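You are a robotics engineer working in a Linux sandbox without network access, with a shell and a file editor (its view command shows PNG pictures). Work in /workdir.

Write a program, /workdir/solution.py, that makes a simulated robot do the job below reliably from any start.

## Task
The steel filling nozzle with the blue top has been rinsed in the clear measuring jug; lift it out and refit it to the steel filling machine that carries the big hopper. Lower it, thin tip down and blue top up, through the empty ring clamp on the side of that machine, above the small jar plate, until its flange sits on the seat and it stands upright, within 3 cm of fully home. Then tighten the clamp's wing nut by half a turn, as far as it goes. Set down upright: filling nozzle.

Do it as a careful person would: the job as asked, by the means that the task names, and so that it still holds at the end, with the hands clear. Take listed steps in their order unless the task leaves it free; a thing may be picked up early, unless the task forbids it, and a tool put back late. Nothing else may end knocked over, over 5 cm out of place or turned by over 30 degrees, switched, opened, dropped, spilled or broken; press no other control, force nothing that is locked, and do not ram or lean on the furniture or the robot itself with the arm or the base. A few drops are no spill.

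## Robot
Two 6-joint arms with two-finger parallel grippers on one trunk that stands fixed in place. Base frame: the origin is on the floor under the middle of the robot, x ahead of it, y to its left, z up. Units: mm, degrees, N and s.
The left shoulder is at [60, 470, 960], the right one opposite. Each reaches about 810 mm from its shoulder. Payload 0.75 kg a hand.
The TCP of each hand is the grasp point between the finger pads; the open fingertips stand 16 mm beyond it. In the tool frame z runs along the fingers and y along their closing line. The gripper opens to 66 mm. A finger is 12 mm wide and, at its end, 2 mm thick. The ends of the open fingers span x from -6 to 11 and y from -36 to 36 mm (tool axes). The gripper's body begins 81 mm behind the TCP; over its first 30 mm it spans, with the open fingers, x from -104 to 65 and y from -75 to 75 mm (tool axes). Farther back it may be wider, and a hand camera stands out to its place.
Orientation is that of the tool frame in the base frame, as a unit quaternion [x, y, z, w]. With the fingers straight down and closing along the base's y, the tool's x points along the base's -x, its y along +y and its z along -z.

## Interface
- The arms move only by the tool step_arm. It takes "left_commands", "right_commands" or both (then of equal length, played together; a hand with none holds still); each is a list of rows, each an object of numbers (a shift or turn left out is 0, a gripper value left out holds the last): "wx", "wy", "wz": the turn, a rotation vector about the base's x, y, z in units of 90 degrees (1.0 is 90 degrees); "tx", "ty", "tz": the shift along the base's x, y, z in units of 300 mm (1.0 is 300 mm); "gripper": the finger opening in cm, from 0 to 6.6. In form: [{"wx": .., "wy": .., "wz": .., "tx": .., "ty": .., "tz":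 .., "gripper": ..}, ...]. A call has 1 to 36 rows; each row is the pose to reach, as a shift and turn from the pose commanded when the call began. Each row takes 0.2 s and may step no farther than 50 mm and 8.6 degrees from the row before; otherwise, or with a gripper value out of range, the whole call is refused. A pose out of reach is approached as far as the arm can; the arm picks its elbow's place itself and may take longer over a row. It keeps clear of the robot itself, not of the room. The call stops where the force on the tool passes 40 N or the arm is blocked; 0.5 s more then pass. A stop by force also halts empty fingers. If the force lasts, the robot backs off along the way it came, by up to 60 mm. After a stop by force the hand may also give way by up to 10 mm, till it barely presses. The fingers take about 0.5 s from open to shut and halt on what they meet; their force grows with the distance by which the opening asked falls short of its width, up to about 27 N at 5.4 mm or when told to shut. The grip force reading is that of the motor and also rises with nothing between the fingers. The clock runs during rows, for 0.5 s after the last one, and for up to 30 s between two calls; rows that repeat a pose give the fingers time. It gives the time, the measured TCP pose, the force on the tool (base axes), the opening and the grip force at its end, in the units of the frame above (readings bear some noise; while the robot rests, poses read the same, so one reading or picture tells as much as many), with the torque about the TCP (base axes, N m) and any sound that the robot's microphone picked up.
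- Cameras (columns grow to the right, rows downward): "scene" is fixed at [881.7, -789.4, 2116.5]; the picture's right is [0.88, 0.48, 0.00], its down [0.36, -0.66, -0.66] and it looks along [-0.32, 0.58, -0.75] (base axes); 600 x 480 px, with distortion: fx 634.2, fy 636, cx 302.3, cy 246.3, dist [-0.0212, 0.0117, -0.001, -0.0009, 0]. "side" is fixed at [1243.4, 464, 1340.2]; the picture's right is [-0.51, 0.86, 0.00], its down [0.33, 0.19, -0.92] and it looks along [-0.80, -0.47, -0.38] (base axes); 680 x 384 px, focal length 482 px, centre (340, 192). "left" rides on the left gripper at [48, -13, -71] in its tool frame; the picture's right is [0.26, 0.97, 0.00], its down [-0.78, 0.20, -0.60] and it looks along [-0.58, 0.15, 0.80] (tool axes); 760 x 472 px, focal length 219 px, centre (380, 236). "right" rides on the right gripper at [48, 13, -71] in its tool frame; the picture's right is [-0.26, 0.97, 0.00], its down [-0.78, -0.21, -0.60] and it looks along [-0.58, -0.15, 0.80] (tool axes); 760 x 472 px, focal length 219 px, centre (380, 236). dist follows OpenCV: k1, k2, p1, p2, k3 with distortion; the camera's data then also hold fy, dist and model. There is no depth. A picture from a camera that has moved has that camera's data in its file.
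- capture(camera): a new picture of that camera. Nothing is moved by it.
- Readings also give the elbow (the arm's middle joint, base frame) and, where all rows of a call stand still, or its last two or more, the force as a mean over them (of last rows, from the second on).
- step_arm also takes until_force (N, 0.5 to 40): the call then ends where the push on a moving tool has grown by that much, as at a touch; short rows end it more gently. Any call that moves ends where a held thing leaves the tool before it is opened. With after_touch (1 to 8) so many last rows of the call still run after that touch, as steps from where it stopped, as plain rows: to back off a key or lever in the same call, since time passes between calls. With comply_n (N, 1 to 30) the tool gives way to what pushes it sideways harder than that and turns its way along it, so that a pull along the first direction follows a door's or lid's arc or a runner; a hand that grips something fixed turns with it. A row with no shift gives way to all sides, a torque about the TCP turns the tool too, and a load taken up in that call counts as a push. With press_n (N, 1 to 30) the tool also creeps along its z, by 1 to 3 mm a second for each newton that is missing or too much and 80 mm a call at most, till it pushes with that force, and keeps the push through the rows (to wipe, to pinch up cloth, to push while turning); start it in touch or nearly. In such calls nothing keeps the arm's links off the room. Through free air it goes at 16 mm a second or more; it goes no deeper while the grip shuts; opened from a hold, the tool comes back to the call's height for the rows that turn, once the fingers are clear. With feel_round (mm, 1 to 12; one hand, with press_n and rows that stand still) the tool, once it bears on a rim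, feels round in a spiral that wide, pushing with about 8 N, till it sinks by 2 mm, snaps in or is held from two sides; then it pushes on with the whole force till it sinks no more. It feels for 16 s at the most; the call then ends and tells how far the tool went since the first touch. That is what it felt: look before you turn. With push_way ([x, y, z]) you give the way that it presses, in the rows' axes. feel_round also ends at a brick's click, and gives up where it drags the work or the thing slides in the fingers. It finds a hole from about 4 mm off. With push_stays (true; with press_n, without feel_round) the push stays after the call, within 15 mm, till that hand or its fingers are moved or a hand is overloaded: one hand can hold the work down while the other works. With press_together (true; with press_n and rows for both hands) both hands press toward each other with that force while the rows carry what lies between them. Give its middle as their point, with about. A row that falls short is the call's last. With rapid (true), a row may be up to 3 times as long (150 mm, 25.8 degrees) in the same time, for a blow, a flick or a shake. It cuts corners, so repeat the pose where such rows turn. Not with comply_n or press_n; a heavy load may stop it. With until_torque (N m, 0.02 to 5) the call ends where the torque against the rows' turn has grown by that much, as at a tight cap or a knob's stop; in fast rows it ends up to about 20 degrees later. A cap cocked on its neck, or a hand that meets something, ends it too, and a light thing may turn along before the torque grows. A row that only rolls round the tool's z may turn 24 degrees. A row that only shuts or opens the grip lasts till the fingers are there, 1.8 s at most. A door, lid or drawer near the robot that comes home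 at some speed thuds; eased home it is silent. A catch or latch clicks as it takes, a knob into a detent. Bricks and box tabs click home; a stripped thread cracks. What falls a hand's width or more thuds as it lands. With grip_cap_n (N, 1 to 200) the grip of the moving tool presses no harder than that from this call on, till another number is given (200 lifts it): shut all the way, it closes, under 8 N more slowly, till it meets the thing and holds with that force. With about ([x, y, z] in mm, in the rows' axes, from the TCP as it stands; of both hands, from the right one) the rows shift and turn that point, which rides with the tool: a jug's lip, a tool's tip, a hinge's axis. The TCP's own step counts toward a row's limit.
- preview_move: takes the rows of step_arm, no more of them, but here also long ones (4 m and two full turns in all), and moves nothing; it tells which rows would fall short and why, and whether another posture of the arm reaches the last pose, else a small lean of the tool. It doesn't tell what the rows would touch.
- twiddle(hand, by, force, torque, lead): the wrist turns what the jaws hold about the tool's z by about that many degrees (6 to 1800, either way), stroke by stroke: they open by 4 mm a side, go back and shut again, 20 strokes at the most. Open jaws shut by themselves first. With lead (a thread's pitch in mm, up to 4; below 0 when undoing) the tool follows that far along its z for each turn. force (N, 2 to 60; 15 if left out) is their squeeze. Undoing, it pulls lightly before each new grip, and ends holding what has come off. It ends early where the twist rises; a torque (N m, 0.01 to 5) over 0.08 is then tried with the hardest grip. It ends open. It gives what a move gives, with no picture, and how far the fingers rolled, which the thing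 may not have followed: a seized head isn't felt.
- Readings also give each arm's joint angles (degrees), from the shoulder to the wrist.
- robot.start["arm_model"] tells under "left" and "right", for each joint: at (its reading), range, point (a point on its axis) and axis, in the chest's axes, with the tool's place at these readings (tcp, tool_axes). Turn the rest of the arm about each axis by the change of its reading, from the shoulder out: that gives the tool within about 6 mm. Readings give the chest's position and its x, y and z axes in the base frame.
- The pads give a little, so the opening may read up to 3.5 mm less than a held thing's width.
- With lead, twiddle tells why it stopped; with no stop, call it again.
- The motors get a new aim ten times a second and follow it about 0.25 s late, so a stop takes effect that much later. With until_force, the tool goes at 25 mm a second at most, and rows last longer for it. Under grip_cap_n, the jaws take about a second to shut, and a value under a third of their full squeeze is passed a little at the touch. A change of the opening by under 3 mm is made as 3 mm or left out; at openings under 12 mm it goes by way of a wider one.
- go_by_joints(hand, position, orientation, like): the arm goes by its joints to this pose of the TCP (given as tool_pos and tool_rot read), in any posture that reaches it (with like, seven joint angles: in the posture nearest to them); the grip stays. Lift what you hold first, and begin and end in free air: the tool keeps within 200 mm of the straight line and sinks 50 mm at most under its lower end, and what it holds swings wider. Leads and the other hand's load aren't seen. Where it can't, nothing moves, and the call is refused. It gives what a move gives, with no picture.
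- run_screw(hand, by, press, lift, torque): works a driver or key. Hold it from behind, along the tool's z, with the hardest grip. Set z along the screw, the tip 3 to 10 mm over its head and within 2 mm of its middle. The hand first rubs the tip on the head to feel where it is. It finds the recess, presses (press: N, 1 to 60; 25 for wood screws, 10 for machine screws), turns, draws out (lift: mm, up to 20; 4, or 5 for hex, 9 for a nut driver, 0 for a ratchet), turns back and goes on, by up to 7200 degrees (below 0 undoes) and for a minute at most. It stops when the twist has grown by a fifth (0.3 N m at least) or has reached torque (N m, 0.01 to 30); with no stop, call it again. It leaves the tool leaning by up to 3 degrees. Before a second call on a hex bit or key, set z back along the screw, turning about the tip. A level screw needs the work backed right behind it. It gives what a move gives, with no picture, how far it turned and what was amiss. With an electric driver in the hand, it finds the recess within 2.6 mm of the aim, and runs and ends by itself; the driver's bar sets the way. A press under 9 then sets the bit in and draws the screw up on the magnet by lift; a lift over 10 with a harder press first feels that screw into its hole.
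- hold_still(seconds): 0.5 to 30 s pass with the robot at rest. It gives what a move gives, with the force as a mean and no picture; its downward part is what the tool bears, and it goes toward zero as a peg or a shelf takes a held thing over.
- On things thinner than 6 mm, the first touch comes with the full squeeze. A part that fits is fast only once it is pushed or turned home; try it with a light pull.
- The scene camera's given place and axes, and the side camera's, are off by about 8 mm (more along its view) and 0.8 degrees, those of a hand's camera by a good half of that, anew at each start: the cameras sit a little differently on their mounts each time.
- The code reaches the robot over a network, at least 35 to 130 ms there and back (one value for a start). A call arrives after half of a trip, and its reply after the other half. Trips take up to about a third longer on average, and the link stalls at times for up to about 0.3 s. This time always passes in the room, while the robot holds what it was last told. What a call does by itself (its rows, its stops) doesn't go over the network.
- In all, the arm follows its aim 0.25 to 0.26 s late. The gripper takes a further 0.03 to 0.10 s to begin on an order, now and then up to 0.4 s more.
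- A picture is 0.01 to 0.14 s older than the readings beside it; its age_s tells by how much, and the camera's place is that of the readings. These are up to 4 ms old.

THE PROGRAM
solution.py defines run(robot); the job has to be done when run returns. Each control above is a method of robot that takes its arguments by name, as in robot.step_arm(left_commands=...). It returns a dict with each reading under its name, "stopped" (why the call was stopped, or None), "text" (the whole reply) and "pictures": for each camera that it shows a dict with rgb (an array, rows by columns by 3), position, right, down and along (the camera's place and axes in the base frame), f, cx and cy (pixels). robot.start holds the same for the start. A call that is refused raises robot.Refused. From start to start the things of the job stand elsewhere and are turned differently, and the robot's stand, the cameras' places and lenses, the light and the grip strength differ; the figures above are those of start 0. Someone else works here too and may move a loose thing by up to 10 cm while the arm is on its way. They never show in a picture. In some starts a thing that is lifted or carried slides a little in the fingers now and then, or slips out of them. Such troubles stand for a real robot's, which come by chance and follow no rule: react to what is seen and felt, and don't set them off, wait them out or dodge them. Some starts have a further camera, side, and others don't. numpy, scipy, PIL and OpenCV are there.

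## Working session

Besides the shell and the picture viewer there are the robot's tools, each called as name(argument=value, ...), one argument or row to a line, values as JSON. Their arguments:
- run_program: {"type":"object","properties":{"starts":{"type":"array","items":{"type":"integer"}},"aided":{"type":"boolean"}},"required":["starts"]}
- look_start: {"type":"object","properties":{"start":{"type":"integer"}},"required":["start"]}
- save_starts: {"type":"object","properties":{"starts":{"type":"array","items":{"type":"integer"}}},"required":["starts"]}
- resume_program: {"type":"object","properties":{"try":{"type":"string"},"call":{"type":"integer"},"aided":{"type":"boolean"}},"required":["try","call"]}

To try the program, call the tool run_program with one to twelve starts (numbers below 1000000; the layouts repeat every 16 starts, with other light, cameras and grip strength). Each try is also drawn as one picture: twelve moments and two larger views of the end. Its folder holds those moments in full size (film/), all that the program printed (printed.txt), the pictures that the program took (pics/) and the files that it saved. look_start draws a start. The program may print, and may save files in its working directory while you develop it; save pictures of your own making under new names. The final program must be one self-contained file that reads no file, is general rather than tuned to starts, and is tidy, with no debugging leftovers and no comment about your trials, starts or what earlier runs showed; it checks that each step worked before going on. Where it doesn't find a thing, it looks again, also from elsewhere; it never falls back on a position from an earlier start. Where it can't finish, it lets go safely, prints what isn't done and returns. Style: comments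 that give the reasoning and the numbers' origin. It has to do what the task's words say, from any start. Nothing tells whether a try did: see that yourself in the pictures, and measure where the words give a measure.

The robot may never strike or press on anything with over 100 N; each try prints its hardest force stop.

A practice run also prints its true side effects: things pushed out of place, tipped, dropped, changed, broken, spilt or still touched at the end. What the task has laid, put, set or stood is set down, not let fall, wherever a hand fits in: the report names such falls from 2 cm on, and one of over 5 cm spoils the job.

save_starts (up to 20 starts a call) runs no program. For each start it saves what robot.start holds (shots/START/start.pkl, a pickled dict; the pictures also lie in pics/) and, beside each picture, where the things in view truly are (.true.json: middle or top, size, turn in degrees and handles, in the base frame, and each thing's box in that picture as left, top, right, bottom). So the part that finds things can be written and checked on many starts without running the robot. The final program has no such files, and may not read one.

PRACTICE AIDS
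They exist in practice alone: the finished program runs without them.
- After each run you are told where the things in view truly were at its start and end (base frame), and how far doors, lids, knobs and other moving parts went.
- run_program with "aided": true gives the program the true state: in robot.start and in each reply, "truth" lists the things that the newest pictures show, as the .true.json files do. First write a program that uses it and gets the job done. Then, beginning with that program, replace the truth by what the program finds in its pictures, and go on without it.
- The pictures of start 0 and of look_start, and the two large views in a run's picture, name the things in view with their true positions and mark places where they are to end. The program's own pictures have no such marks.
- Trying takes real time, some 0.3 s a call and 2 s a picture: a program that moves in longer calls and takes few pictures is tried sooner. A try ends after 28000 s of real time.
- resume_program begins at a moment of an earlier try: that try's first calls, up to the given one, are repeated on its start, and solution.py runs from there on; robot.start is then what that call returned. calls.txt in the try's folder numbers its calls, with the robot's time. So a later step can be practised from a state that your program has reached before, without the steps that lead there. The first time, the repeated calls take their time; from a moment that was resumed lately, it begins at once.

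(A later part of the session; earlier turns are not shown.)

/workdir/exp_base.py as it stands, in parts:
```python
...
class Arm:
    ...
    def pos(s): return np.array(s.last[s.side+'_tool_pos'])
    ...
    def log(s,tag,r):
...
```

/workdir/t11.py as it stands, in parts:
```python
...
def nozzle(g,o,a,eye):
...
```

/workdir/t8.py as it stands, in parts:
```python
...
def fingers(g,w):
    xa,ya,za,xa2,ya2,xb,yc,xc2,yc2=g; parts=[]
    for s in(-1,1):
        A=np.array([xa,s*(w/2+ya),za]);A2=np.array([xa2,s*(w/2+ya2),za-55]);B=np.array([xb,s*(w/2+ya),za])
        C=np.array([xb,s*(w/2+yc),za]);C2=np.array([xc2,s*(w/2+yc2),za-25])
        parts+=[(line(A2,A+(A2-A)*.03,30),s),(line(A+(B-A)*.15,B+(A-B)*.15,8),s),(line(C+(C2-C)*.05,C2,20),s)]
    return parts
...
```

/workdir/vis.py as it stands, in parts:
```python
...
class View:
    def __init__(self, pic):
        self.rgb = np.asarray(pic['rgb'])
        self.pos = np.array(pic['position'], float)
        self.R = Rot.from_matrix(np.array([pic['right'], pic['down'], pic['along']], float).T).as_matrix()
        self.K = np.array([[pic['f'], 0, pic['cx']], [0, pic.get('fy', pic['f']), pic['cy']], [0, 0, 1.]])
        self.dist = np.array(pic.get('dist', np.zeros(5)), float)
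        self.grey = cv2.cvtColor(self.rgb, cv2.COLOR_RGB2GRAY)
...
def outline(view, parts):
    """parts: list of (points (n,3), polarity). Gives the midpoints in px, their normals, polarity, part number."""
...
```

```bash
mkdir -p /workdir/src; cd /workdir/src; cat > p1_vision.py <<'E'
"""Lifts the filling nozzle out of the jug, seats it in the machine's ring clamp and tightens the wing nut.

The hand works level, with its camera on top: that camera then sees the nozzle, and the ring under it, between
the fingers. Things are measured by fitting their outlines to the edges in a picture. The room's upright and
level edges tell how the camera is truly turned, and from that the arm learns its joints' zero errors.
Units are mm and degrees, in the base frame.
"""
import cv2
import numpy as np
from scipy.spatial.transform import Rotation

UP = np.array([0.0, 0.0, 1.0])

# The sizes of the things are measured from close pictures of them.
NOZZLE_LENGTH = 232.0
CAP_RADIUS, CAP_HEIGHT = 14.3, 7.7
# Places on the machine count from the ring's middle, at the height of the wing nut's axis; x is along that axis.
WING = np.array([-34.0, -48.0, 0.0])    # middle of the wing, a plate of 32 by 16 mm
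HOPPER = np.array([100.0, 155.0, 0.0])  # the hopper's axis
BUTTON = np.array([-75.0, 160.0, -70.0])
RING_TOP, SEAT = 10.0, -4.0
BENCH = -175.0
CAP_IN_JUG = 61.0                       # the cap's top while the nozzle stands in the jug
CAP_AT_HOME = 127.0                     # and with the flange on the seat


class Unfinished(Exception):
    """A step can't be done; the message says what is amiss."""


# ---------------------------------------------------------------- geometry

def unit(v):
    return v / np.linalg.norm(v, axis=-1, keepdims=True)


def turn(degrees):
    """The rotation matrix of a rotation vector."""
    return Rotation.from_rotvec(np.radians(degrees)).as_matrix()


def turn_between(old, new):
    """The rotation vector that takes one orientation to another."""
    return np.degrees(Rotation.from_matrix(new @ old.T).as_rotvec())


def angle_between(a, b):
    return np.degrees(np.arccos(np.clip(np.sum(unit(a) * unit(b), -1), -1, 1)))


def swing(a, b):
    """The least rotation that takes direction a to direction b."""
    return turn(unit(np.cross(a, b) + 1e-12) * angle_between(a, b))


def bearing(v):
    return np.degrees(np.arctan2(v[1], v[0]))


def hand_pose(heading, pitch=0.0, roll=0.0):
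    """Tool axes with the fingers along the heading, pitch below level; at roll 0 the camera is on top."""
    level = np.array([[0, 0, 1.0], [0, -1, 0], [1, 0, 0]])
    return Rotation.from_euler('ZYX', [heading, pitch, roll], degrees=True).as_matrix() @ level


def grid(*axes):
    return np.stack(np.meshgrid(*axes, indexing='ij'), -1).reshape(-1, len(axes))


def span(reach, step):
    return step * np.arange(-round(reach / step), round(reach / step) + 1)


def directions(middle, reach, step):
    """Directions spread evenly, step degrees apart, up to reach degrees from the middle one."""
    i = np.arange(max(1, int(2 * np.pi * (1 - np.cos(np.radians(reach))) / np.radians(step) ** 2)))
    z = 1 - i * np.radians(step) ** 2 / (2 * np.pi)
    around, r = i * np.pi * (3 - np.sqrt(5)), np.sqrt(1 - z * z)    # the golden angle
    return np.c_[r * np.cos(around), r * np.sin(around), z] @ swing(UP, middle).T


# ---------------------------------------------------------------- pictures

class View:
    """A picture and its camera; the columns of axes are right, down and along."""

    def __init__(self, picture):
        self.pos = np.array(picture['position'], float)
        self.axes = Rotation.from_matrix(np.array([picture[k] for k in ('right', 'down', 'along')]).T).as_matrix()
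        self.lens = np.array([[picture['f'], 0, picture['cx'] - 0.5],
                              [0, picture.get('fy', picture['f']), picture['cy'] - 0.5], [0, 0, 1]])
        self.dist = np.array(picture.get('dist', np.zeros(5)), float)
        self.rgb = np.asarray(picture['rgb'], np.float32)
        self.grey = cv2.cvtColor(self.rgb, cv2.COLOR_RGB2GRAY)

    def project(self, points):
        c = (points - self.pos) @ self.axes
        depth = np.maximum(c[..., 2], 1e-3)
        x, y = c[..., 0] / depth, c[..., 1] / depth
        if self.dist.any():
            k1, k2, p1, p2, k3 = self.dist
            r2 = np.minimum(x * x + y * y, 1.0)     # the lens model holds only within the picture
            g = 1 + r2 * (k1 + r2 * (k2 + r2 * k3))
            x, y = x * g + 2 * p1 * x * y + p2 * (r2 + 2 * x * x), y * g + 2 * p2 * x * y + p1 * (r2 + 2 * y * y)
        return np.stack([x, y], -1) * self.lens.diagonal()[:2] + self.lens[:2, 2]

    def rays(self, pixels):
        pixels = np.asarray(pixels, float)
        xy = cv2.undistortPoints(pixels.reshape(-1, 1, 2), self.lens, self.dist).reshape(-1, 2)
        return (unit(np.c_[xy, np.ones(len(xy))]) @ self.axes.T).reshape(pixels.shape[:-1] + (3,))

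    def share_of(self, channel):
        """How far a colour outshines the other two, as a share of it: the same in dim and bright light."""
        others = np.delete(self.rgb, channel, 2).max(2)
        return (self.rgb[..., channel] - others) / (self.rgb[..., channel] + 20)


def room_axes(view, guesses):
    """The room's three edge directions as this view has them, and the inverse covariance of that turn.

    Each straight edge spans a plane with the camera, and that plane holds one of the three directions.
    """
    found = cv2.createLineSegmentDetector().detect(view.grey.astype(np.uint8))[0]
    ends = np.zeros((0, 2, 2)) if found is None else found.reshape(-1, 2, 2)
    length = np.linalg.norm(ends[:, 0] - ends[:, 1], axis=1)
    ends, length = ends[length > 14], length[length > 14]
    if len(ends) < 30:
        return guesses[len(guesses) // 2], np.eye(3) * 1e-6
    rays = view.rays(ends)
    normal = unit(np.cross(rays[:, 0], rays[:, 1]))
    noise = np.hypot(0.5 / length, 0.004)           # half a pixel over the edge's length, in radians
    votes = np.exp(-0.5 * (np.abs(normal @ guesses).min(2) / np.hypot(noise, 0.008)) ** 2) @ np.minimum(length, 80)
    axes = guesses[votes.argmax()]
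    for i in range(12):
        which = np.abs(normal @ axes).argmin(1)
        miss = np.sum(normal * axes.T[which], 1)
        spread = np.hypot(noise, 0.008 * 0.6 ** i)
        weight = np.exp(-0.5 * (miss / (2 * spread)) ** 2) / spread ** 2
        slope = np.radians(np.cross(axes.T[which], normal))
        information = slope.T @ (slope * weight[:, None]) + np.eye(3) * 1e-2
        axes = turn(-np.linalg.solve(information, slope.T @ (weight * miss))) @ axes
    return axes, information


def view_error(view, room, doubt):
    """The turn, of up to doubt degrees, that sets a view right, and its covariance."""
    steps = span(doubt, 1.0)
    axes, information = room_axes(view, turn(grid(steps, steps, steps)) @ room)
    return turn_between(axes, room), np.linalg.inv(information)


# ---------------------------------------------------------------- outlines
# An outline is a list of (points, sign). With sign 1 the picture is brighter to the left of the line's way,
# with -1 to its right; steel mirrors its surroundings, so its edges have sign 0: either side may be brighter.
# The shapes take one pose or a whole array of poses.

def line(a, b, pieces):
    return np.linspace(np.asarray(a, float), np.asarray(b, float), pieces + 1)


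class Round:
    """A turned part as seen from an eye. Angles count from the side that faces the eye, to the right."""

    def __init__(self, origin, axis, eye):
        origin, axis = np.broadcast_arrays(origin, axis)
        self.eye_height = np.sum((eye - origin) * axis, -1, keepdims=True)
        across = eye - origin - self.eye_height * axis
        self.eye_distance = np.linalg.norm(across, axis=-1, keepdims=True)
        front = across / self.eye_distance
        self.origin = origin[..., None, :]
        self.frame = np.stack([front, np.cross(axis, front), axis], -2)

    def points(self, radius, height, angle):
        angle = np.radians(angle)
        local = np.broadcast_arrays(radius * np.cos(angle), radius * np.sin(angle), height)
        return self.origin + np.stack(local, -1) @ self.frame

    def arc(self, radius, height, first, last, pieces):
        return self.points(radius, height, line(first, last, pieces))

    def flanks(self, upper, lower, pieces, sign=0):
        """Both sides of the cone between two circles, each given as (radius, height)."""
        radius, height = line(upper, lower, pieces).T
        at_eye = upper[0] + (lower[0] - upper[0]) * (self.eye_height - upper[1]) / (lower[1] - upper[1])
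        angle = np.degrees(np.arccos(np.clip(at_eye / self.eye_distance, -1, 1)))
        return [(self.points(radius, height, angle), sign), (self.points(radius, height, -angle)[..., ::-1, :], sign)]


def nozzle_outline(top, axis, eye):
    """top is the middle of the cap's top, and axis points from the tip to it."""
    body = Round(top, axis, eye)
    crest = np.where(body.eye_height > 0, line(-100, -260, 16), line(-75, 75, 16))
    cap = [(body.points(CAP_RADIUS - 0.6, -0.3, crest), 1), (body.arc(CAP_RADIUS, -CAP_HEIGHT, 65, -65, 16), 1),
           *body.flanks((CAP_RADIUS, -2), (CAP_RADIUS, -7), 6, 1)]
    label = [(body.arc(14, -17.3, -65, 65, 16), -1), (body.arc(14, -42.6, -55, 55, 12), 1),
             *body.flanks((14, -11), (14, -42), 8)]
    flange = [(body.arc(25, -124.8, -125, 125, 50), 0), (body.arc(13.7, -120.8, -60, 60, 8), 0)]
    return cap + label + flange + body.flanks((13.7, -75), (13.7, -115), 10)


def ring_outline(ring, eye):
    clamp = Round(ring, UP, eye)
    return [(clamp.arc(20, RING_TOP, 0, 360, 44), 0), (clamp.arc(30.6, 9.1, 0, 360, 56), 0),
            (clamp.arc(30.6, -11.3, -55, 55, 20), 0), (clamp.arc(9.1, SEAT, 70, 290, 20), 0)]


def wing_outline(ring, room, angle=0.0):
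    """The wing's rim, turned by angle from lying flat."""
    sides = [line([-8, -14, 0], [-8, 14, 0], 14), line([-6, -16, 0], [6, -16, 0], 6), line([-6, 16, 0], [6, 16, 0], 6),
             line([8, -14, 0], [8, -6, 0], 4), line([8, 6, 0], [8, 14, 0], 4)]
    spin = np.swapaxes(turn(np.multiply.outer(angle, [1, 0, 0])), -1, -2)
    return [(ring[..., None, :] + (WING + side @ spin) @ room.T, 0) for side in sides]


def machine_outline(ring, room, eye):
    hopper, clamp = Round(ring + room @ HOPPER, UP, eye), Round(ring, UP, eye)
    turned = [(hopper.arc(104, 246, -90, 90, 14), 0), *hopper.flanks((99.5, 236), (99.5, 139), 7),
              *hopper.flanks((99.5, 134), (29, 34), 7), (hopper.arc(16, 279, 0, 360, 6), 0),
              (clamp.arc(20, RING_TOP, 0, 360, 12), 0), (clamp.arc(30.6, 9.1, 0, 360, 12), 0)]
    housing = [line([-130, 92, -84], [180, 92, -84], 10), line([-130, 92, -84], [-130, 440, -84], 10)]
    jar_plate = [line([-58, 58, -171], [-58, -58, -171], 4), line([-58, -58, -171], [58, -58, -171], 4),
                 line([58, -58, -171], [58, 58, -171], 4)]
    jar_guide = [line([34, -24, -157], [34, 22, -157], 5), line([-24, 34, -157], [22, 34, -157], 5)]
    return turned + [(ring[..., None, :] + edge @ room.T, 0) for edge in housing + jar_plate + jar_guide]


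def finger_outline(opening):
    """The fingers' inner edges and ends, in the tool frame."""
    edges = [line([-21.0, 5.2, -39.6], [-2.3, 0.2, 13.8], 30), line([-0.3, 0, 15.4], [6.4, 0, 15.4], 8),
             line([8.1, 2.8, 14.1], [13.2, 12.3, -9.6], 20)]
    return [((edge + [0, opening / 2, 0]) * [1, side, 1], side) for side in (-1, 1) for edge in edges]


def trace(view, outline):
    """The middle of each piece of an outline in the picture, its normal there and its sign."""
    counts = np.array([points.shape[-2] for points, _ in outline])
    points = np.concatenate([points for points, _ in outline], -2)
    first = np.delete(np.arange(counts.sum()), counts.cumsum() - 1)
    pixels = view.project(points)
    a, b = pixels[..., first, :], pixels[..., first + 1, :]
    return (a + b) / 2, unit(b - a + 1e-9)[..., ::-1] * [1, -1], np.repeat([sign for _, sign in outline], counts - 1)


class Edges:
    """Matches outlines with the edges of an image. A step of `faint` grey levels a pixel counts half."""

    def __init__(self, view, image, faint):
        self.view, self.image, self.faint = view, image.astype(np.float32), faint
        smooth = cv2.GaussianBlur(self.image, (0, 0), 0.7)
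        gx, gy = (cv2.Sobel(smooth, cv2.CV_32F, i, 1 - i, scale=0.125) for i in (1, 0))
        power = gx * gx + gy * gy + faint ** 2
        # The edges' direction, and the same at double angle, which has no sign.
        self.field = np.dstack([gx / np.sqrt(power), gy / np.sqrt(power), (gx * gx - gy * gy) / power,
                                2 * gx * gy / power])

    def scores(self, shape, poses, blur):
        """How well the shape lies along edges, within about blur pixels, at each pose: 0 by chance, 1 at best."""
        field = cv2.GaussianBlur(self.field, (0, 0), blur)
        result = []
        for part in np.array_split(poses, len(poses) // 1000 + 1):
            pixels, normal, sign = trace(self.view, shape(part))
            seen = cv2.remap(field, pixels.astype(np.float32), None, cv2.INTER_LINEAR)
            nx, ny = normal[..., 0], normal[..., 1]
            unsigned = seen[..., 2] * (nx * nx - ny * ny) + seen[..., 3] * 2 * nx * ny
            result.append(np.where(sign == 0, unsigned, sign * (seen[..., 0] * nx + seen[..., 1] * ny)).mean(1))
        return np.concatenate(result)

    def nearest(self, pixels, normal, sign, reach):
        """The way along each normal to the best edge within reach, and a weight of 0 to 1 for its strength."""
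        steps = span(reach + 2, 0.5)
        across = pixels[:, None] + steps[:, None] * normal[:, None]
        along = normal[:, None, ::-1] * [-1, 1]
        profile = np.mean([cv2.remap(self.image, (across + k * along).astype(np.float32), None, cv2.INTER_CUBIC,
                                     borderMode=cv2.BORDER_REPLICATE) for k in (-1, 0, 1)], 0)
        slope = (profile[:, 4:] - profile[:, :-4]) / 2
        slope = np.where(sign[:, None] == 0, np.abs(slope), sign[:, None] * slope)
        before, here, after, steps = slope[:, :-2], slope[:, 1:-1], slope[:, 2:], steps[3:-3]
        peaks = (here > np.maximum(before, 0)) & (here >= after)
        merit = peaks * here / (np.abs(here) + 2 * self.faint) * np.exp(-(steps / reach) ** 2)
        best = np.arange(len(pixels)), merit.argmax(1)
        a, b, c = before[best], here[best], after[best]
        inside = np.all((pixels > 3) & (pixels < np.array(self.image.shape[::-1]) - 4), 1)
        weight = inside * peaks[best] * b * b / (b * b + self.faint ** 2)
        return np.where(weight > 0, steps[best[1]] + 0.25 * (a - c) / np.minimum(a - 2 * b + c, -1e-6), 0), weight

    def fit(self, shape, pose, spread, reach, expected=None):
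        """Draws the shape onto the edges, from a pose that is up to reach pixels off.

        spread is how far each number may lie from the expected one. Gives the pose, and the share of the
        outline that lies on edges in the end.
        """
        pose, spread = np.array(pose, float), np.array(spread, float)
        expected = pose.copy() if expected is None else expected
        nudge = spread * 1e-3
        for reach in np.linspace(reach, 2, 7):
            pixels, normal, sign = trace(self.view, shape(np.vstack([pose, pose + np.diag(nudge)])))
            miss, weight = self.nearest(pixels[0], normal[0], sign, reach)
            slope = np.sum((pixels[1:] - pixels[0]) * normal[0], -1).T / nudge
            step, noise = np.zeros(len(pose)), reach / 3
            for _ in range(5):      # pieces that are hidden, or lie on another edge, lose their say
                say = weight / (1 + ((miss - slope @ step) / noise) ** 2) ** 2 / noise ** 2
                step = np.linalg.solve(slope.T @ (slope * say[:, None]) + np.diag(spread ** -2),
                                       slope.T @ (say * miss) + (expected - pose) / spread ** 2)
            pose += step
        return pose, float(np.mean(weight * np.exp(-(miss - slope @ step) ** 2)))

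    def search(self, shape, poses, spread, blur, keep=4, bonus=0.0, expected=None):
        """Fits the shape from the best few of the poses, and gives the best fit."""
        order = np.argsort(-self.scores(shape, poses, blur) - bonus)[:keep]
        return max((self.fit(shape, poses[i], spread, 2 * blur + 1, expected) for i in order), key=lambda f: f[1])


# ---------------------------------------------------------------- finding things

class Nozzle:
    """A pose of the nozzle, and the share of its outline that was seen."""

    def __init__(self, top, axis, seen):
        self.top, self.axis, self.seen = top, axis, seen

    def below_top(self, depth):
        return self.top - depth * self.axis

    @property
    def tip(self):
        return self.below_top(NOZZLE_LENGTH)

    @property
    def lean(self):
        return angle_between(self.axis, UP)

    def moved(self, shift, rotation):
        return Nozzle(shift + rotation @ self.top, rotation @ self.axis, self.seen)


def cap_places(view, rim, axes, scales):
    """Where the cap's top lies, for each axis, if the rim of a blue patch is the cap's outline.

    The patch's width gives the distance, and its lower edge the height: glare may hide the upper edge.
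    """
    rays = view.rays(rim)
    ahead = unit(rays.mean(0) - (axes @ rays.mean(0))[:, None] * axes)
    aside = np.cross(axes, ahead)
    around = np.arctan2(aside @ rays.T, ahead @ rays.T)
    middle = (around.max(1, keepdims=True) + around.min(1, keepdims=True)) / 2
    half = np.ptp(around, axis=1, keepdims=True) / 2 + 0.4 / view.lens[0, 0]    # the rim runs inside the edge
    lowest = np.tan(np.arcsin(axes @ rays.T).min(1, keepdims=True))
    places = []
    for scale in scales:
        distance = scale * CAP_RADIUS / np.sin(half)
        places.append(view.pos + distance * (np.cos(middle) * ahead + np.sin(middle) * aside)
                      + ((distance - CAP_RADIUS) * lowest + CAP_HEIGHT) * axes)
    return np.concatenate(places), np.tile(axes, (len(scales), 1))


def find_nozzles(view, likely, axis=UP, lean=4.0):
    """All that looks like the nozzle, best first, with its top where likely() allows and its axis within lean."""
    blue = view.rgb[..., 2] - view.rgb[..., :2].mean(2)
    edges = Edges(view, view.grey - 1.5 * np.maximum(blue - 20, 0), 6.0)    # the cap is darker than all else
    mask = cv2.GaussianBlur(view.share_of(2), (0, 0), 0.6) > 0.25           # the cap has 0.4 to 0.55

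    def shape(pose):
        return nozzle_outline(pose[..., :3], unit(pose[..., 3:]), view.pos)

    found = []
    for patch in cv2.findContours(mask.astype(np.uint8), cv2.RETR_EXTERNAL, cv2.CHAIN_APPROX_NONE)[0]:
        hull = cv2.convexHull(patch)
        width = max(cv2.minAreaRect(hull)[1])
        if width < 5 or cv2.contourArea(patch) < max(8, 0.4 * cv2.contourArea(hull)):
            continue
        # The flange is 4.5 cap widths from the top: steps that move it by about 5 px, or less.
        axes = directions(axis, lean, np.clip(80 / width, 1.5 + lean / 60, 5))
        tops, axes = cap_places(view, hull[:, 0], axes, 1 + span(1.5, 0.75) / width)
        poses = np.c_[tops, axes][likely(tops)]
        if len(poses):
            pose, seen = edges.search(shape, poses, [20, 20, 20, 0.1, 0.1, 0.1], np.clip(width / 25, 1, 2.5))
            if likely(pose[:3]):
                found.append(Nozzle(pose[:3], unit(pose[3:]), seen))
    return sorted(found, key=lambda nozzle: -nozzle.seen)


def near(point, reach):
    return lambda places: np.linalg.norm(places - point, axis=-1) < reach


def find_machine(view, room):
    """The ring's place, from the whole machine's outline and its green button, and how sure that is."""
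    edges = Edges(view, view.grey, 3.0)
    green = (view.share_of(1) > 0.2).astype(np.uint8)

    def shape(ring):
        return machine_outline(ring, room, view.pos)

    def button(rings, slack):
        pixels = view.project(rings + room @ BUTTON).astype(np.float32)[:, None]
        return cv2.remap(cv2.dilate(green, np.ones((slack, slack))), pixels, None, cv2.INTER_NEAREST)[:, 0]

    # Wherever an arm could reach the ring, and this camera could see it.
    rings = grid(np.arange(340, 900, 18.0), np.arange(-900, 900, 18.0), np.arange(920, 1140, 24.0))
    rings = rings[np.all(np.abs(view.project(rings) - view.lens[:2, 2]) < view.lens[:2, 2], 1)][:32000]
    if not len(rings):
        return None, 0.0
    rings = rings[np.argsort(-edges.scores(shape, rings, 4.0) - 0.04 * button(rings, 11))[:40]]
    rings = (rings[:, None] + grid(*[span(12, 6.0)] * 3)).reshape(-1, 3)
    ring, seen = edges.search(shape, rings, [30] * 3, 1.5, bonus=0.08 * button(rings, 5))
    return ring, seen + 0.15 * button(ring[None], 5)[0]


def find_ring(view, room, guess, doubt, height_doubt):
    """The ring's place in a close view, and the share of its outline that was seen."""
    def shape(ring):
        return ring_outline(ring, view.pos) + wing_outline(ring, room)

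    edges = Edges(view, view.grey, 4.0)
    step = np.linalg.norm(guess - view.pos) / view.lens[0, 0] * 3       # three pixels
    rings = guess + grid(span(doubt, step), span(doubt, step), span(height_doubt, step))
    return edges.search(shape, rings, [doubt, doubt, height_doubt / 3], 1.5, keep=6, expected=guess)


def find_camera_shift(view, opening):
    """How far a hand's camera sits from its given place, from the fingers in a view given in the tool frame."""
    def shape(shift):
        return [(points - shift[..., None, :], sign) for points, sign in finger_outline(opening)]

    # On a log scale the black fingers stand out from a dim ground as well as from a bright one.
    edges = Edges(view, 60 * np.log(np.minimum(view.grey, 140) + 10), 8.0)
    return edges.search(shape, grid(*[span(14, 2.0)] * 3), [10] * 3, 3.0)
E
cd ..; cat > t21.py <<'E'
import sys,pickle,json,time; sys.path.insert(0,'src')
from p1_vision import *
np.set_printoptions(precision=1,suppress=True,linewidth=200)
for s in map(int,sys.argv[1:]):
    st=pickle.load(open(f'shots/{s}/start.pkl','rb')); T={}
    for cam in st['pictures']:
        for x in json.load(open(f'shots/{s}/pics/000_{cam}.true.json'))['things']: T[x['name']]=x
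    h=np.array(T['nozzle holder']['top'])+[0,0,105]; n=np.array(T['wide filling nozzle']['centre'])+[0,0,116]
    for cam in ('scene','side'):
        if cam not in st['pictures']: continue
        t=time.time(); v=View(st['pictures'][cam]); w,cov=view_error(v,np.eye(3),2); v.axes=turn(w)@v.axes
        t1=time.time(); r,sure=find_machine(v,np.eye(3)); t2=time.time()
        N=find_nozzles(v,lambda p:(np.abs(p[...,2]-1084)<80)&(p[...,0]>150)&(p[...,0]<900)); t3=time.time()
        def sl(p): return v.pos+(p-v.pos)*(1084-v.pos[2])/(p[2]-v.pos[2])
        print(s,cam,'ring',r-h,'%.2f'%sure,'|',[(str(k.top-n),str(sl(k.top)-n),round(k.seen,2)) for k in N[:3]],'t %.1f %.1f %.1f'%(t1-t,t2-t1,t3-t2))
E
python3 t21.py $(seq 0 15)
```

```text
0 scene ring [ 2.9 -4.4  9.2] 0.82 | [('[ -8.1  18.5 -17.8]', '[-1.1  4.   0. ]', 0.8)] t 0.0 0.6 0.1
0 side ring [ -353.5 -1181.3  -111.2] 0.36 | [('[17.1 16.4 14.7]', '[-28.5  -7.6   0. ]', 0.7)] t 0.0 0.5 0.1
1 scene ring [ 4.  14.9 -4.2] 0.70 | [('[ -3.7  24.2 -11.6]', '[5.9 4.9 0. ]', 0.74)] t 0.0 0.5 0.1
1 side ring [-6.5 -1.3 17. ] 0.48 | [('[ 8.6 -1.  29. ]', '[-83.6  -1.4   0. ]', 0.68)] t 0.0 0.4 0.1
2 scene ring [-5.8  4.8 -7.2] 0.60 | [('[-8.7  4.7 -8.9]', '[1.7 2.8 0. ]', 0.76)] t 0.0 0.5 0.1
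2 side ring [10.  -6.3  4.7] 0.93 | [('[-5.9 26.4 -4.6]', '[ 1.3 10.   0. ]', 0.7), ('[ 511.8 -203.8   34.1]', '[517.3 -93.8   0. ]', 0.34)] t 0.0 0.5 0.1
3 scene ring [9.9 2.2 6.1] 0.65 | [('[14.  -4.6 10.2]', '[5.1 9.4 0. ]', 0.72)] t 0.0 0.4 0.1
3 side ring [-0.1  1.2  6.5] 0.57 | [('[-2.   3.2  7.6]', '[-37.1   6.1   0. ]', 0.7)] t 0.0 0.4 0.1
4 scene ring [1.6 5.  3.1] 0.81 | [('[-2.4 11.6 -4.9]', '[0.5 7.5 0. ]', 0.77)] t 0.0 0.6 0.1
4 side ring [-5.4 -0.1  3.8] 0.70 | [('[11.3 -3.4 11. ]', '[-15.    2.4   0. ]', 0.73)] t 0.0 0.4 0.1
5 scene ring [-18.  -15.3  -5.2] 0.77 | [('[-17.2  -7.3  -9.2]', '[-15.2 -14.1   0. ]', 0.82)] t 0.0 0.5 0.1
5 side ring [-19.6   9.6   0.4] 0.85 | [('[ 2.9 -2.5 11.2]', '[-26.2   9.5   0. ]', 0.7)] t 0.0 0.6 0.1
6 scene ring [-11.  -25.1  20.8] 0.87 | [('[ -6.8 -12.1   8.5]', '[-2.5 -2.   0. ]', 0.79)] t 0.0 0.6 0.1
6 side ring [-8.4 -4.4  0. ] 0.52 | [('[ -5.  -10.7   3.3]', '[-19.4  -1.    0. ]', 0.67)] t 0.0 0.5 0.1
7 scene ring [-3.  13.1 -3.4] 0.66 | [('[66.  -9.7 66.5]', '[-5.8 12.9  0. ]', 0.54)] t 0.0 0.6 0.0
7 side ring [-4.8  7.6 -2.4] 0.55 | [('[-16.9  10.2  -6.3]', '[14.8 13.   0. ]', 0.75)] t 0.0 0.5 0.1
8 scene ring [-13.   -1.8  -5.2] 0.71 | [('[-36.4  15.3 -31.2]', '[-9.  -3.7  0. ]', 0.8)] t 0.0 0.6 0.1
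8 side ring [13.8  5.9  3.2] 0.57 | [('[-3.   4.1 -4.6]', '[11.2  8.1  0. ]', 0.71)] t 0.0 0.5 0.1
9 scene ring [-0.6 -1.4 -7.1] 0.75 | [('[ -2.6  14.9 -15.3]', '[  2.9 -12.5   0. ]', 0.77)] t 0.0 0.7 0.1
9 side ring [ 8.1  0.6 11.7] 0.61 | [('[-40.3  15.3   1.6]', '[-49.6  17.3   0. ]', 0.77)] t 0.0 0.6 0.1
10 scene ring [-2.1  8.6 10.9] 0.68 | [('[-7.2 13.7  5.4]', '[-12.1  18.4   0. ]', 0.8)] t 0.0 0.5 0.1
10 side ring [  60.7 -539.4   88.1] 0.25 | [('[3.2 4.8 1.8]', '[-2.6  3.2  0. ]', 0.7)] t 0.0 0.5 0.1
11 scene ring [-6.3  4.6 -1.9] 0.60 | [('[-16.   10.4 -11.2]', '[-3.4  3.5  0. ]', 0.77)] t 0.0 0.5 0.1
11 side ring [-11.3   3.6  -0.4] 0.60 | [('[-4.9 -8.9  5. ]', '[-14.    5.5   0. ]', 0.67)] t 0.0 0.5 0.1
12 scene ring [  3.8 -12.6   6.1] 0.71 | [('[ 11.2 -21.8  14.2]', '[-2.1  1.4  0. ]', 0.62)] t 0.0 0.5 0.1
12 side ring [1.1 2.9 0. ] 0.60 | [('[-18.7   7.1  -5.5]', '[ 4.3 -0.4  0. ]', 0.73)] t 0.0 0.5 0.1
13 scene ring [0.3 2.4 6.4] 0.29 | [('[-2.  -1.1  6.3]', '[-4.9 -8.3  0. ]', 0.78)] t 0.0 0.5 0.1
13 side ring [-11.5   1.2   6.5] 0.62 | [('[-19.4   0.6   8.5]', '[-45.    3.2   0. ]', 0.71)] t 0.0 0.4 0.1
14 scene ring [-9.9 -3.7  2.1] 0.74 | [('[-38.7   3.7 -48.9]', '[-9.5 -2.5  0. ]', 0.78)] t 0.0 0.6 0.1
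14 side ring [ 6.3 -0.2  1.6] 0.84 | [('[25.5 -5.2 11.3]', '[-0.6  2.4  0. ]', 0.62)] t 0.0 0.8 0.1
15 scene ring [-3.4 -6.6  7.8] 0.89 | [('[ 5.5 -0.3 -0.8]', '[ 4.7 -0.8  0. ]', 0.81)] t 0.0 0.8 0.1
15 side ring [-2.9 -1.6  4.5] 0.79 | [('[ 22.1 -11.2  26. ]', '[-14.3   4.6   0. ]', 0.73)] t 0.0 0.6 0.1
```

```bash
cd /workdir/src; cat > p2_arm.py <<'E'


# ---------------------------------------------------------------- the arm

class Arm:
    """One arm, moved to true poses: it allows for its joints' zero errors and for their friction."""

    JOINTS = [0, 1, 3, 4, 5, 6]     # of the seven in the readings; the third is fixed
    ROW_SHIFT, ROW_TURN, ROWS = 45.0, 8.0, 36       # within step_arm's limits

    def __init__(self, robot, side, room):
        self.robot, self.side, self.room = robot, side, room
        start, model = robot.start, robot.start['arm_model'][side]
        chest, origin = np.array(start['chest axes']).T, np.array(start['chest position'])
        self.model_angles = np.array(model['at'])[self.JOINTS]
        self.limits = np.array(model['range'])[self.JOINTS]
        self.pivots = np.array(model['point'])[self.JOINTS] @ chest.T + origin
        self.hinges = unit(np.array(model['axis'])[self.JOINTS] @ chest.T)
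        self.model_pos = chest @ model['tcp'] + origin
        self.model_axes = Rotation.from_matrix(chest @ np.array(model['tool_axes']).T).as_matrix()
        self.shoulder = self.pivots[1]
        # Six zero errors, which together turn the hand by 2 to 6 degrees, and the camera's turn on its mount.
        self.errors = np.zeros(9)
        self.error_cov = np.diag([2.0] * 6 + [0.5] * 3) ** 2
        self.note(start)
        self.aim = self.read_pos, self.read_axes    # the commanded pose, from which rows count
        self.way = np.ones(6, int)                  # 1 where a joint last turned forward, else 0
        self.more_lead = np.zeros((2, 6))           # learnt for each way
        camera = View(start['pictures'][side])
        self.camera_given = (camera.pos - self.read_pos) @ self.read_axes
        self.camera_pos, self.camera_axes = self.camera_given, self.read_axes.T @ camera.axes
        self.camera_checked = 0.0
        self.start_view = self.place(start['pictures'][side])

    # ---- kinematics

    def forward(self, angles):
        """The tool's position and axes, and each joint's pivot and hinge, at these angles."""
        axes, shift, pivots, hinges = np.eye(3), np.zeros(3), [], []
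        for pivot, hinge, spin in zip(self.pivots, self.hinges, turn(self.hinges * (angles - self.model_angles)[:, None])):
            pivots.append(axes @ pivot + shift)
            hinges.append(axes @ hinge)
            axes = axes @ spin
            shift = pivots[-1] - axes @ pivot
        return axes @ self.model_pos + shift, axes @ self.model_axes, np.array(pivots), np.array(hinges)

    def inverse(self, pos, axes, angles):
        """The angles for a pose, sought from the given ones, and by how many mm they miss it."""
        lever = 200.0       # a turn counts as the shift that it makes a hand's length away
        for _ in range(50):
            at, at_axes, pivots, hinges = self.forward(angles)
            miss = np.r_[pos - at, lever * np.radians(turn_between(at_axes, axes))]
            if np.abs(miss).max() < 0.05:
                break
            slope = np.r_[np.cross(hinges, at - pivots).T, lever * hinges.T]
            step = np.degrees(slope.T @ np.linalg.solve(slope @ slope.T + 25 * np.eye(6), miss))
            angles = np.clip(angles + step * min(1, 25 / np.abs(step).max()), *self.limits.T)
        return angles, np.linalg.norm(miss)

    def postures(self, pos, axes):
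        """The sets of angles that reach a pose with the elbow up: the wrist can bend either way."""
        waist = self.model_angles[0] + self.hinges[0, 2] * (bearing(pos - self.shoulder)
                                                             - bearing(self.pivots[4] - self.shoulder))
        found = []
        for wrist in grid([-135, -45, 45, 135], [-40, 40], [-100, 100]):
            angles, miss = self.inverse(pos, axes, np.r_[waist, 0, 90, wrist])
            if miss < 1 and not any(np.abs(angles - other).max() < 5 for other in found):
                found.append(angles)
        return found

    def line_to(self, angles, pos, axes, shares):
        """The angles along the straight way from these angles to a pose, or None if it leaves the arm's reach."""
        first_pos, first_axes = self.forward(angles)[:2]
        spin, path = turn_between(first_axes, axes), []
        for share in shares:
            angles, miss = self.inverse(first_pos + share * (pos - first_pos), turn(share * spin) @ first_axes, angles)
            if miss > 2:
                return None
            path.append(angles)
        return path

    # ---- readings

    def note(self, reply):
        def reading(name):
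            return np.array(reply[f'{self.side}_{name}'], float)

        self.read_pos, self.read_axes = reading('tool_pos'), Rotation.from_quat(reading('tool_rot')).as_matrix()
        # The pose is read more finely than the angles are.
        self.read_angles = self.inverse(self.read_pos, self.read_axes, reading('joint angles')[self.JOINTS])[0]
        self.opening, self.grip_force = float(reading('gripper_width')), float(reading('finger_force'))
        self.stopped = reply.get('stopped')

    @property
    def angles(self):
        return self.read_angles + self.errors[:6]

    @property
    def pos(self):
        return self.forward(self.angles)[0]

    @property
    def axes(self):
        return self.forward(self.angles)[1]

    def pin(self, point):
        """A place as the arm saw it; unpin gives it back with all that was learnt of the errors since."""
        return self.read_angles, (point - self.pos) @ self.axes

    def unpin(self, pin):
        pos, axes = self.forward(pin[0] + self.errors[:6])[:2]
        return pos + axes @ pin[1]

    # ---- the hand's camera

    def look(self):
        return self.place(self.robot.capture(camera=self.side)['pictures'][self.side])

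    def place(self, picture):
        """The view from where the camera truly is. Its room edges refine the errors, by a Kalman step."""
        view = View(picture)
        # The arm creeps a little after a move; the picture's place is the later reading.
        self.read_pos = view.pos - self.read_axes @ self.camera_given
        self.read_angles = self.inverse(self.read_pos, self.read_axes, self.read_angles)[0]

        def mount():
            axes = turn(self.errors[6:]) @ self.camera_axes
            view.pos, view.axes = self.camera_pos, axes
            if self.camera_checked < 0.7 and self.opening > 60:
                shift, seen = find_camera_shift(view, self.opening)
                if seen > max(0.4, self.camera_checked):
                    self.camera_pos, self.camera_checked = self.camera_pos + shift, seen
            view.pos, view.axes = self.pos + self.axes @ self.camera_pos, self.axes @ axes

        mount()
        self.error_cov += np.diag([0.05] * 6 + [0.0] * 3) ** 2      # the links' sag changes with the posture
        slope = np.c_[self.forward(self.angles)[3].T, self.axes]
        doubt = slope @ self.error_cov @ slope.T
        error, cov = view_error(view, self.room, np.clip(3 * np.sqrt(doubt.diagonal().max()), 2, 9))
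        weight = np.linalg.inv(doubt + cov + np.eye(3) * 0.05 ** 2)
        if error @ weight @ error < 60:     # beyond that, other edges were taken for the room's
            gain = self.error_cov @ slope.T @ weight
            self.errors += gain @ error
            self.error_cov -= gain @ slope @ self.error_cov
        mount()
        return view

    # ---- moving

    def lead(self, angles, way):
        """How far the command must run ahead of each joint to turn it that way.

        Measured: friction and weight add up while the shoulder or the elbow rises, and all but cancel while it
        sinks. The shoulder's share grows with the wrist's reach.
        """
        reach = np.linalg.norm((self.forward(angles)[2][4] - self.shoulder)[:2])
        usual = np.array([[-0.1, -0.0062 * reach, -0.8, -0.2, -0.2, -0.15], [0.1, -0.1, 0.05, 0.2, 0.2, 0.15]])
        return (usual + self.more_lead)[way, range(6)]

    def send(self, poses, opening=None, **options):
        """Commands these poses, as the motors read them, row by row."""
        poses = list(poses)
        while poses:
            rows, part, poses = [], poses[:self.ROWS], poses[self.ROWS:]
            for pos, axes in part:
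                row = np.r_[(pos - self.aim[0]) / 300, turn_between(self.aim[1], axes) / 90]
                rows.append(dict(zip(('tx', 'ty', 'tz', 'wx', 'wy', 'wz'), row.tolist())))
                if opening is not None:
                    rows[-1]['gripper'] = opening / 10
            self.note(self.robot.step_arm(**{self.side + '_commands': rows}, **options))
            self.aim = (self.read_pos, self.read_axes) if self.stopped else part[-1]
            if self.stopped:
                break

    def follow(self, path, learn=True):
        """Runs through these true angles, a row for each."""
        poses, before, moved = [self.aim], self.angles, np.zeros(6, bool)
        for i, angles in enumerate(path):
            # A joint changes its way only for a move that counts: 0.04 degrees is half a mm at arm's length.
            change = path[min(i + 2, len(path) - 1)] - before
            self.way = np.where(np.abs(change) > 0.04, change > 0, self.way)
            moved |= np.abs(change) > 0.04
            before = angles
            pos, axes = self.forward(angles - self.errors[:6] + self.lead(angles, self.way))[:2]
            shift, spin = pos - poses[-1][0], turn_between(poses[-1][1], axes)
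            pieces = int(max(np.linalg.norm(shift) / self.ROW_SHIFT, np.linalg.norm(spin) / self.ROW_TURN)) + 1
            poses += [(pos - k / pieces * shift, turn(-k / pieces * spin) @ axes) for k in range(pieces - 1, -1, -1)]
        self.send(poses[1:] + poses[-1:])
        if learn and not self.stopped:
            # The wrist's joints end up some 0.3 degrees off at random, so they learn more slowly.
            more = moved * [0.5, 0.7, 0.7, 0.3, 0.4, 0.3] * np.clip(path[-1] - self.angles, -1, 1)
            self.more_lead[self.way, range(6)] = np.clip(self.more_lead[self.way, range(6)] + more, -1.5, 1.5)

    def go(self, pos, axes=None, speed=120.0, learn=True):
        """Moves straight to a pose, starting and ending gently; speed is the mean, in mm a second."""
        axes = self.axes if axes is None else axes
        way = max(np.linalg.norm(pos - self.pos), 4 * np.linalg.norm(turn_between(self.axes, axes)))
        time = np.linspace(0, 1, int(way / (0.2 * speed)) + 3)[1:]
        path = self.line_to(self.angles, pos, axes, time * time * (3 - 2 * time))
        if path is None:
            raise Unfinished('a pose is out of the arm\'s reach')
        self.follow(path, learn)

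    def settle(self, pos, axes, within=1.0, point=(0, 0, 0), speed=60.0):
        """Moves to a pose and corrects till a point of the tool frame is where it should be."""
        for _ in range(5):
            self.go(pos, axes, speed)
            miss = np.linalg.norm(self.pos - pos + (self.axes - axes) @ point)
            if self.stopped or miss < within:
                break
        return miss

    def swing_to(self, angles):
        """Moves by the joints, as a change of the wrist's posture needs."""
        angles = angles - self.errors[:6]
        pos, axes = self.forward(angles)[:2]
        self.way = (angles > self.read_angles).astype(int)
        self.note(self.robot.go_by_joints(hand=self.side, position=pos.tolist(), like=np.insert(angles, 2, 0).tolist(),
                                          orientation=Rotation.from_matrix(axes).as_quat().tolist()))
        self.aim = (self.read_pos, self.read_axes) if self.stopped else (pos, axes)

    def fingers(self, opening):
        self.send([self.aim] * 4, opening)
E
cd ..; cat > src/dev.py <<'E'


# ================= dev hook =================
import pickle as _pk, time as _time, traceback as _tb
np.set_printoptions(precision=1, suppress=True, linewidth=200)
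_LOG = []; _FITS = []; _ARMS = []
class _Spy:
    def __init__(s, robot): s._r = robot; s.start = robot.start; s.Refused = robot.Refused; s.n = 0
    def __getattr__(s, name):
        f = getattr(s._r, name)
        def call(**kw):
            r = f(**kw); s.n += 1
            _LOG.append((name, kw, r))
            for t in r.get('truth') or []:
                if name == 'capture' and t['name'] in ('wide filling nozzle',): print('      truth', t.get('centre'), 'tilt', t.get('tilt'), t.get('foot_top_z'), [(u['name'][:6], u.get('now', u.get('centre'))) for u in r['truth'] if u['name'] in ('clamp wing nut', 'nozzle clamp', 'lotion jug')])
            return r
        return call
_init = Arm.__init__
def _init2(s, *a): _init(s, *a); _ARMS.append(s); print('  arm', s.side, 'cam', s.camera_pos - s.camera_given, '%.2f' % s.camera_checked, 'err', s.errors)
Arm.__init__ = _init2
def _state(s):
    r = _LOG[-1][2]
    return 'F%s w%.1f/%.0f%s' % (np.round(r[s.side + '_wrist_force']).astype(int), s.opening, s.grip_force, ' STOP ' + str(s.stopped) if s.stopped else '') + (' ' + r['text'].split('\n')[-1] if 'sound' in r['text'] or 'heard' in r['text'] else '')
_follow = Arm.follow
def _follow2(s, path, *a, **k):
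    _follow(s, path, *a, **k); p, R = s.forward(path[-1])[:2]
    print('  #%d t%.0f go' % (len(_LOG), _LOG[-1][2]['clock']), p, 'err', s.pos - p, turn_between(R, s.axes), 'dq', s.angles - path[-1], ''.join('-+'[w] for w in s.way), _state(s))
Arm.follow = _follow2
_swing = Arm.swing_to
def _swing2(s, q): _swing(s, q); print('  #%d swing' % len(_LOG), s.side, q, s.pos, _state(s))
Arm.swing_to = _swing2
_fing = Arm.fingers
def _fing2(s, *a, **k): _fing(s, *a, **k); print('  #%d fingers' % len(_LOG), a, s.pos, _state(s))
Arm.fingers = _fing2
_look = Arm.look
_VIEWS = []
def _look2(s):
    e = s.errors.copy(); v = _look(s); v.call = len(_LOG); v.tool = (s.pos, s.axes); v.angles = s.angles
    _VIEWS.append(v); print('  #%d look' % len(_LOG), 'derr', s.errors - e); return v
Arm.look = _look2
_search = Edges.search
def _search2(s, shape, *a, **k):
    pose, seen = _search(s, shape, *a, **k)
    if hasattr(s.view, 'call') and seen > 0.25:
        px, nrm, sg = trace(s.view, shape(pose)); d, w = s.nearest(px, nrm, sg, 2)
        s.view.__dict__.setdefault('marks', []).append((px, (np.abs(d) < .7) & (w > .4), seen))
    return pose, seen
Edges.search = _search2
_fn = find_nozzles
def find_nozzles(*a, **k):
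    N = _fn(*a, **k); print('     nozzles', [(str(n.top), str(np.degrees(n.axis[:2])), round(n.seen, 2)) for n in N[:3]]); return N
_fr = find_ring
def find_ring(view, room, guess, *a, **k):
    r = _fr(view, room, guess, *a, **k); print('     ring', r[0], 'vs guess', r[0] - guess, '%.2f' % r[1]); return r
_run = run
def run(robot):
    spy = _Spy(robot); t = _time.time()
    try: _run(spy)
    except Exception: _tb.print_exc(file=__import__('sys').stdout)
    print('calls', len(_LOG), 'real %.0f s' % (_time.time() - t))
    for v in _VIEWS:
        k = 2; im = cv2.resize(v.rgb[..., ::-1].astype(np.uint8), None, fx=k, fy=k, interpolation=cv2.INTER_CUBIC)
        for px, ok, seen in getattr(v, 'marks', []):
            for p, o in zip(px, ok):
                if np.abs(p).max() < 2000: cv2.circle(im, tuple(np.round(((p + .5) * k - .5) * 16).astype(int).tolist()), 16, (0, 255, 0) if o else (0, 0, 255), -1, cv2.LINE_AA, 4)
        cv2.imwrite('fit_%03d.jpg' % v.call, im)
    for name, kw, r in _LOG:
        for p in r.get('pictures', {}).values(): p['rgb'] = np.asarray(p['rgb'], np.uint8)
    _pk.dump(dict(start=robot.start, log=_LOG, views=[dict(call=v.call, pos=v.pos, axes=v.axes, tool=v.tool, angles=v.angles) for v in _VIEWS]), open('log.pkl', 'wb'))
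E
cat > src/x1.py <<'E'


def run(robot):
    room = np.eye(3)
    v = View(robot.start['pictures']['scene']); v.axes = turn(view_error(v, room, 2)[0]) @ v.axes
    ring, sure = find_machine(v, room)
    n = find_nozzles(v, lambda p: np.abs(p[..., 2] - ring[2] - CAP_IN_JUG) < 80)[0]
    top = v.pos + (n.top - v.pos) * (ring[2] + CAP_IN_JUG - v.pos[2]) / (n.top[2] - v.pos[2])
    a = Arm(robot, 'left' if ring[1] > 0 else 'right', room)
    sg = 1 if a.side == 'left' else -1
    Rr = hand_pose(bearing(ring - a.shoulder) + 17 * sg); Rn = hand_pose(bearing(top - a.shoulder) + 17 * sg)
    p = ring + 130 * UP - 90 * Rr[:, 2]
    a.swing_to(min(a.postures(p, Rr), key=lambda q: np.abs(q - a.angles).sum()))
    ring, seen = find_ring(a.look(), room, ring, 40, 30); pin = a.pin(ring)
    a.go(top + 70 * UP - 120 * Rn[:, 2], Rn)
    n = find_nozzles(a.look(), near(top, 150))[0]
    a.go(n.below_top(42) - 100 * Rn[:, 2], Rn); a.settle(n.below_top(42) - 45 * Rn[:, 2], Rn, 2)
    n = find_nozzles(a.look(), near(n.top, 50))[0]
    a.settle(n.below_top(42), Rn, 1)
    n = find_nozzles(a.look(), near(n.top, 50))[0]
    a.fingers(0)
    p = a.pos
    for dz in (15, 30, 60, 120, 205):
        a.go(p + dz * UP, Rn, 30 if dz < 70 else 80)
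        if a.opening < 10: return
    n = find_nozzles(a.look(), near(a.pos + 42 * UP, 40), lean=12)[0]
    held = n.moved(-a.axes.T @ a.pos, a.axes.T); print('held', held.top, held.tip)
    def pose(tip):
        R = swing(Rr @ held.axis, UP) @ Rr
        return tip - R @ held.tip, R
    ring = a.unpin(pin)
    a.go(*pose(ring + 38 * UP - 50 * Rr[:, 2])); a.settle(*pose(ring + 35 * UP), 2, held.tip)
    for z in (35, 10, -20, -60, -90):
        if z < 35: a.settle(*pose(ring + z * UP), 1.5 if z > 0 else 99, held.tip, 30)
        v = a.look()
        n = find_nozzles(v, near(a.pos + 42 * UP, 40), lean=12)[0]
        held = n.moved(-a.axes.T @ a.pos, a.axes.T); print('held', held.top, held.tip)
        if z > 0: ring, seen = find_ring(v, room, ring, 12, 6)
        print('tip-ring', n.tip - ring)
    for z in (-100, -110, -115):
        a.go(*pose(ring + z * UP), 20, False); print('tip-ring', a.pos + a.axes @ held.tip - ring)
    n = find_nozzles(a.look(), near(a.pos + 42 * UP, 40), lean=12)[0]; print('top-ring', n.top - ring)
    a.fingers(40); a.fingers(66)
    n = find_nozzles(a.look(), near(a.pos + 42 * UP, 40), lean=12)[0]; print('top-ring', n.top - ring)
    a.go(a.pos - 80 * Rr[:, 2], Rr); v = a.look()
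    n = find_nozzles(v, near(n.top, 40), lean=12)[0]; print('top-ring', n.top - ring)
    robot.capture(camera='side')
    R = hand_pose(0)
    a.go(ring + WING + [-90, 0, 50], R); find_ring(a.look(), room, ring, 12, 9)
    a.settle(ring + WING + [-45, 0, 0], R, 2); ring, seen = find_ring(a.look(), room, ring, 12, 9)
    print(a.angles)
E
cat > build.sh <<'E'
#!/bin/sh
cd /workdir; cat src/p1_vision.py src/p2_arm.py src/${1:-p3_job}.py src/dev.py > solution.py; python3 -c "import solution"
E
chmod +x build.sh; ./build.sh x1
```

```text
(no output)
```

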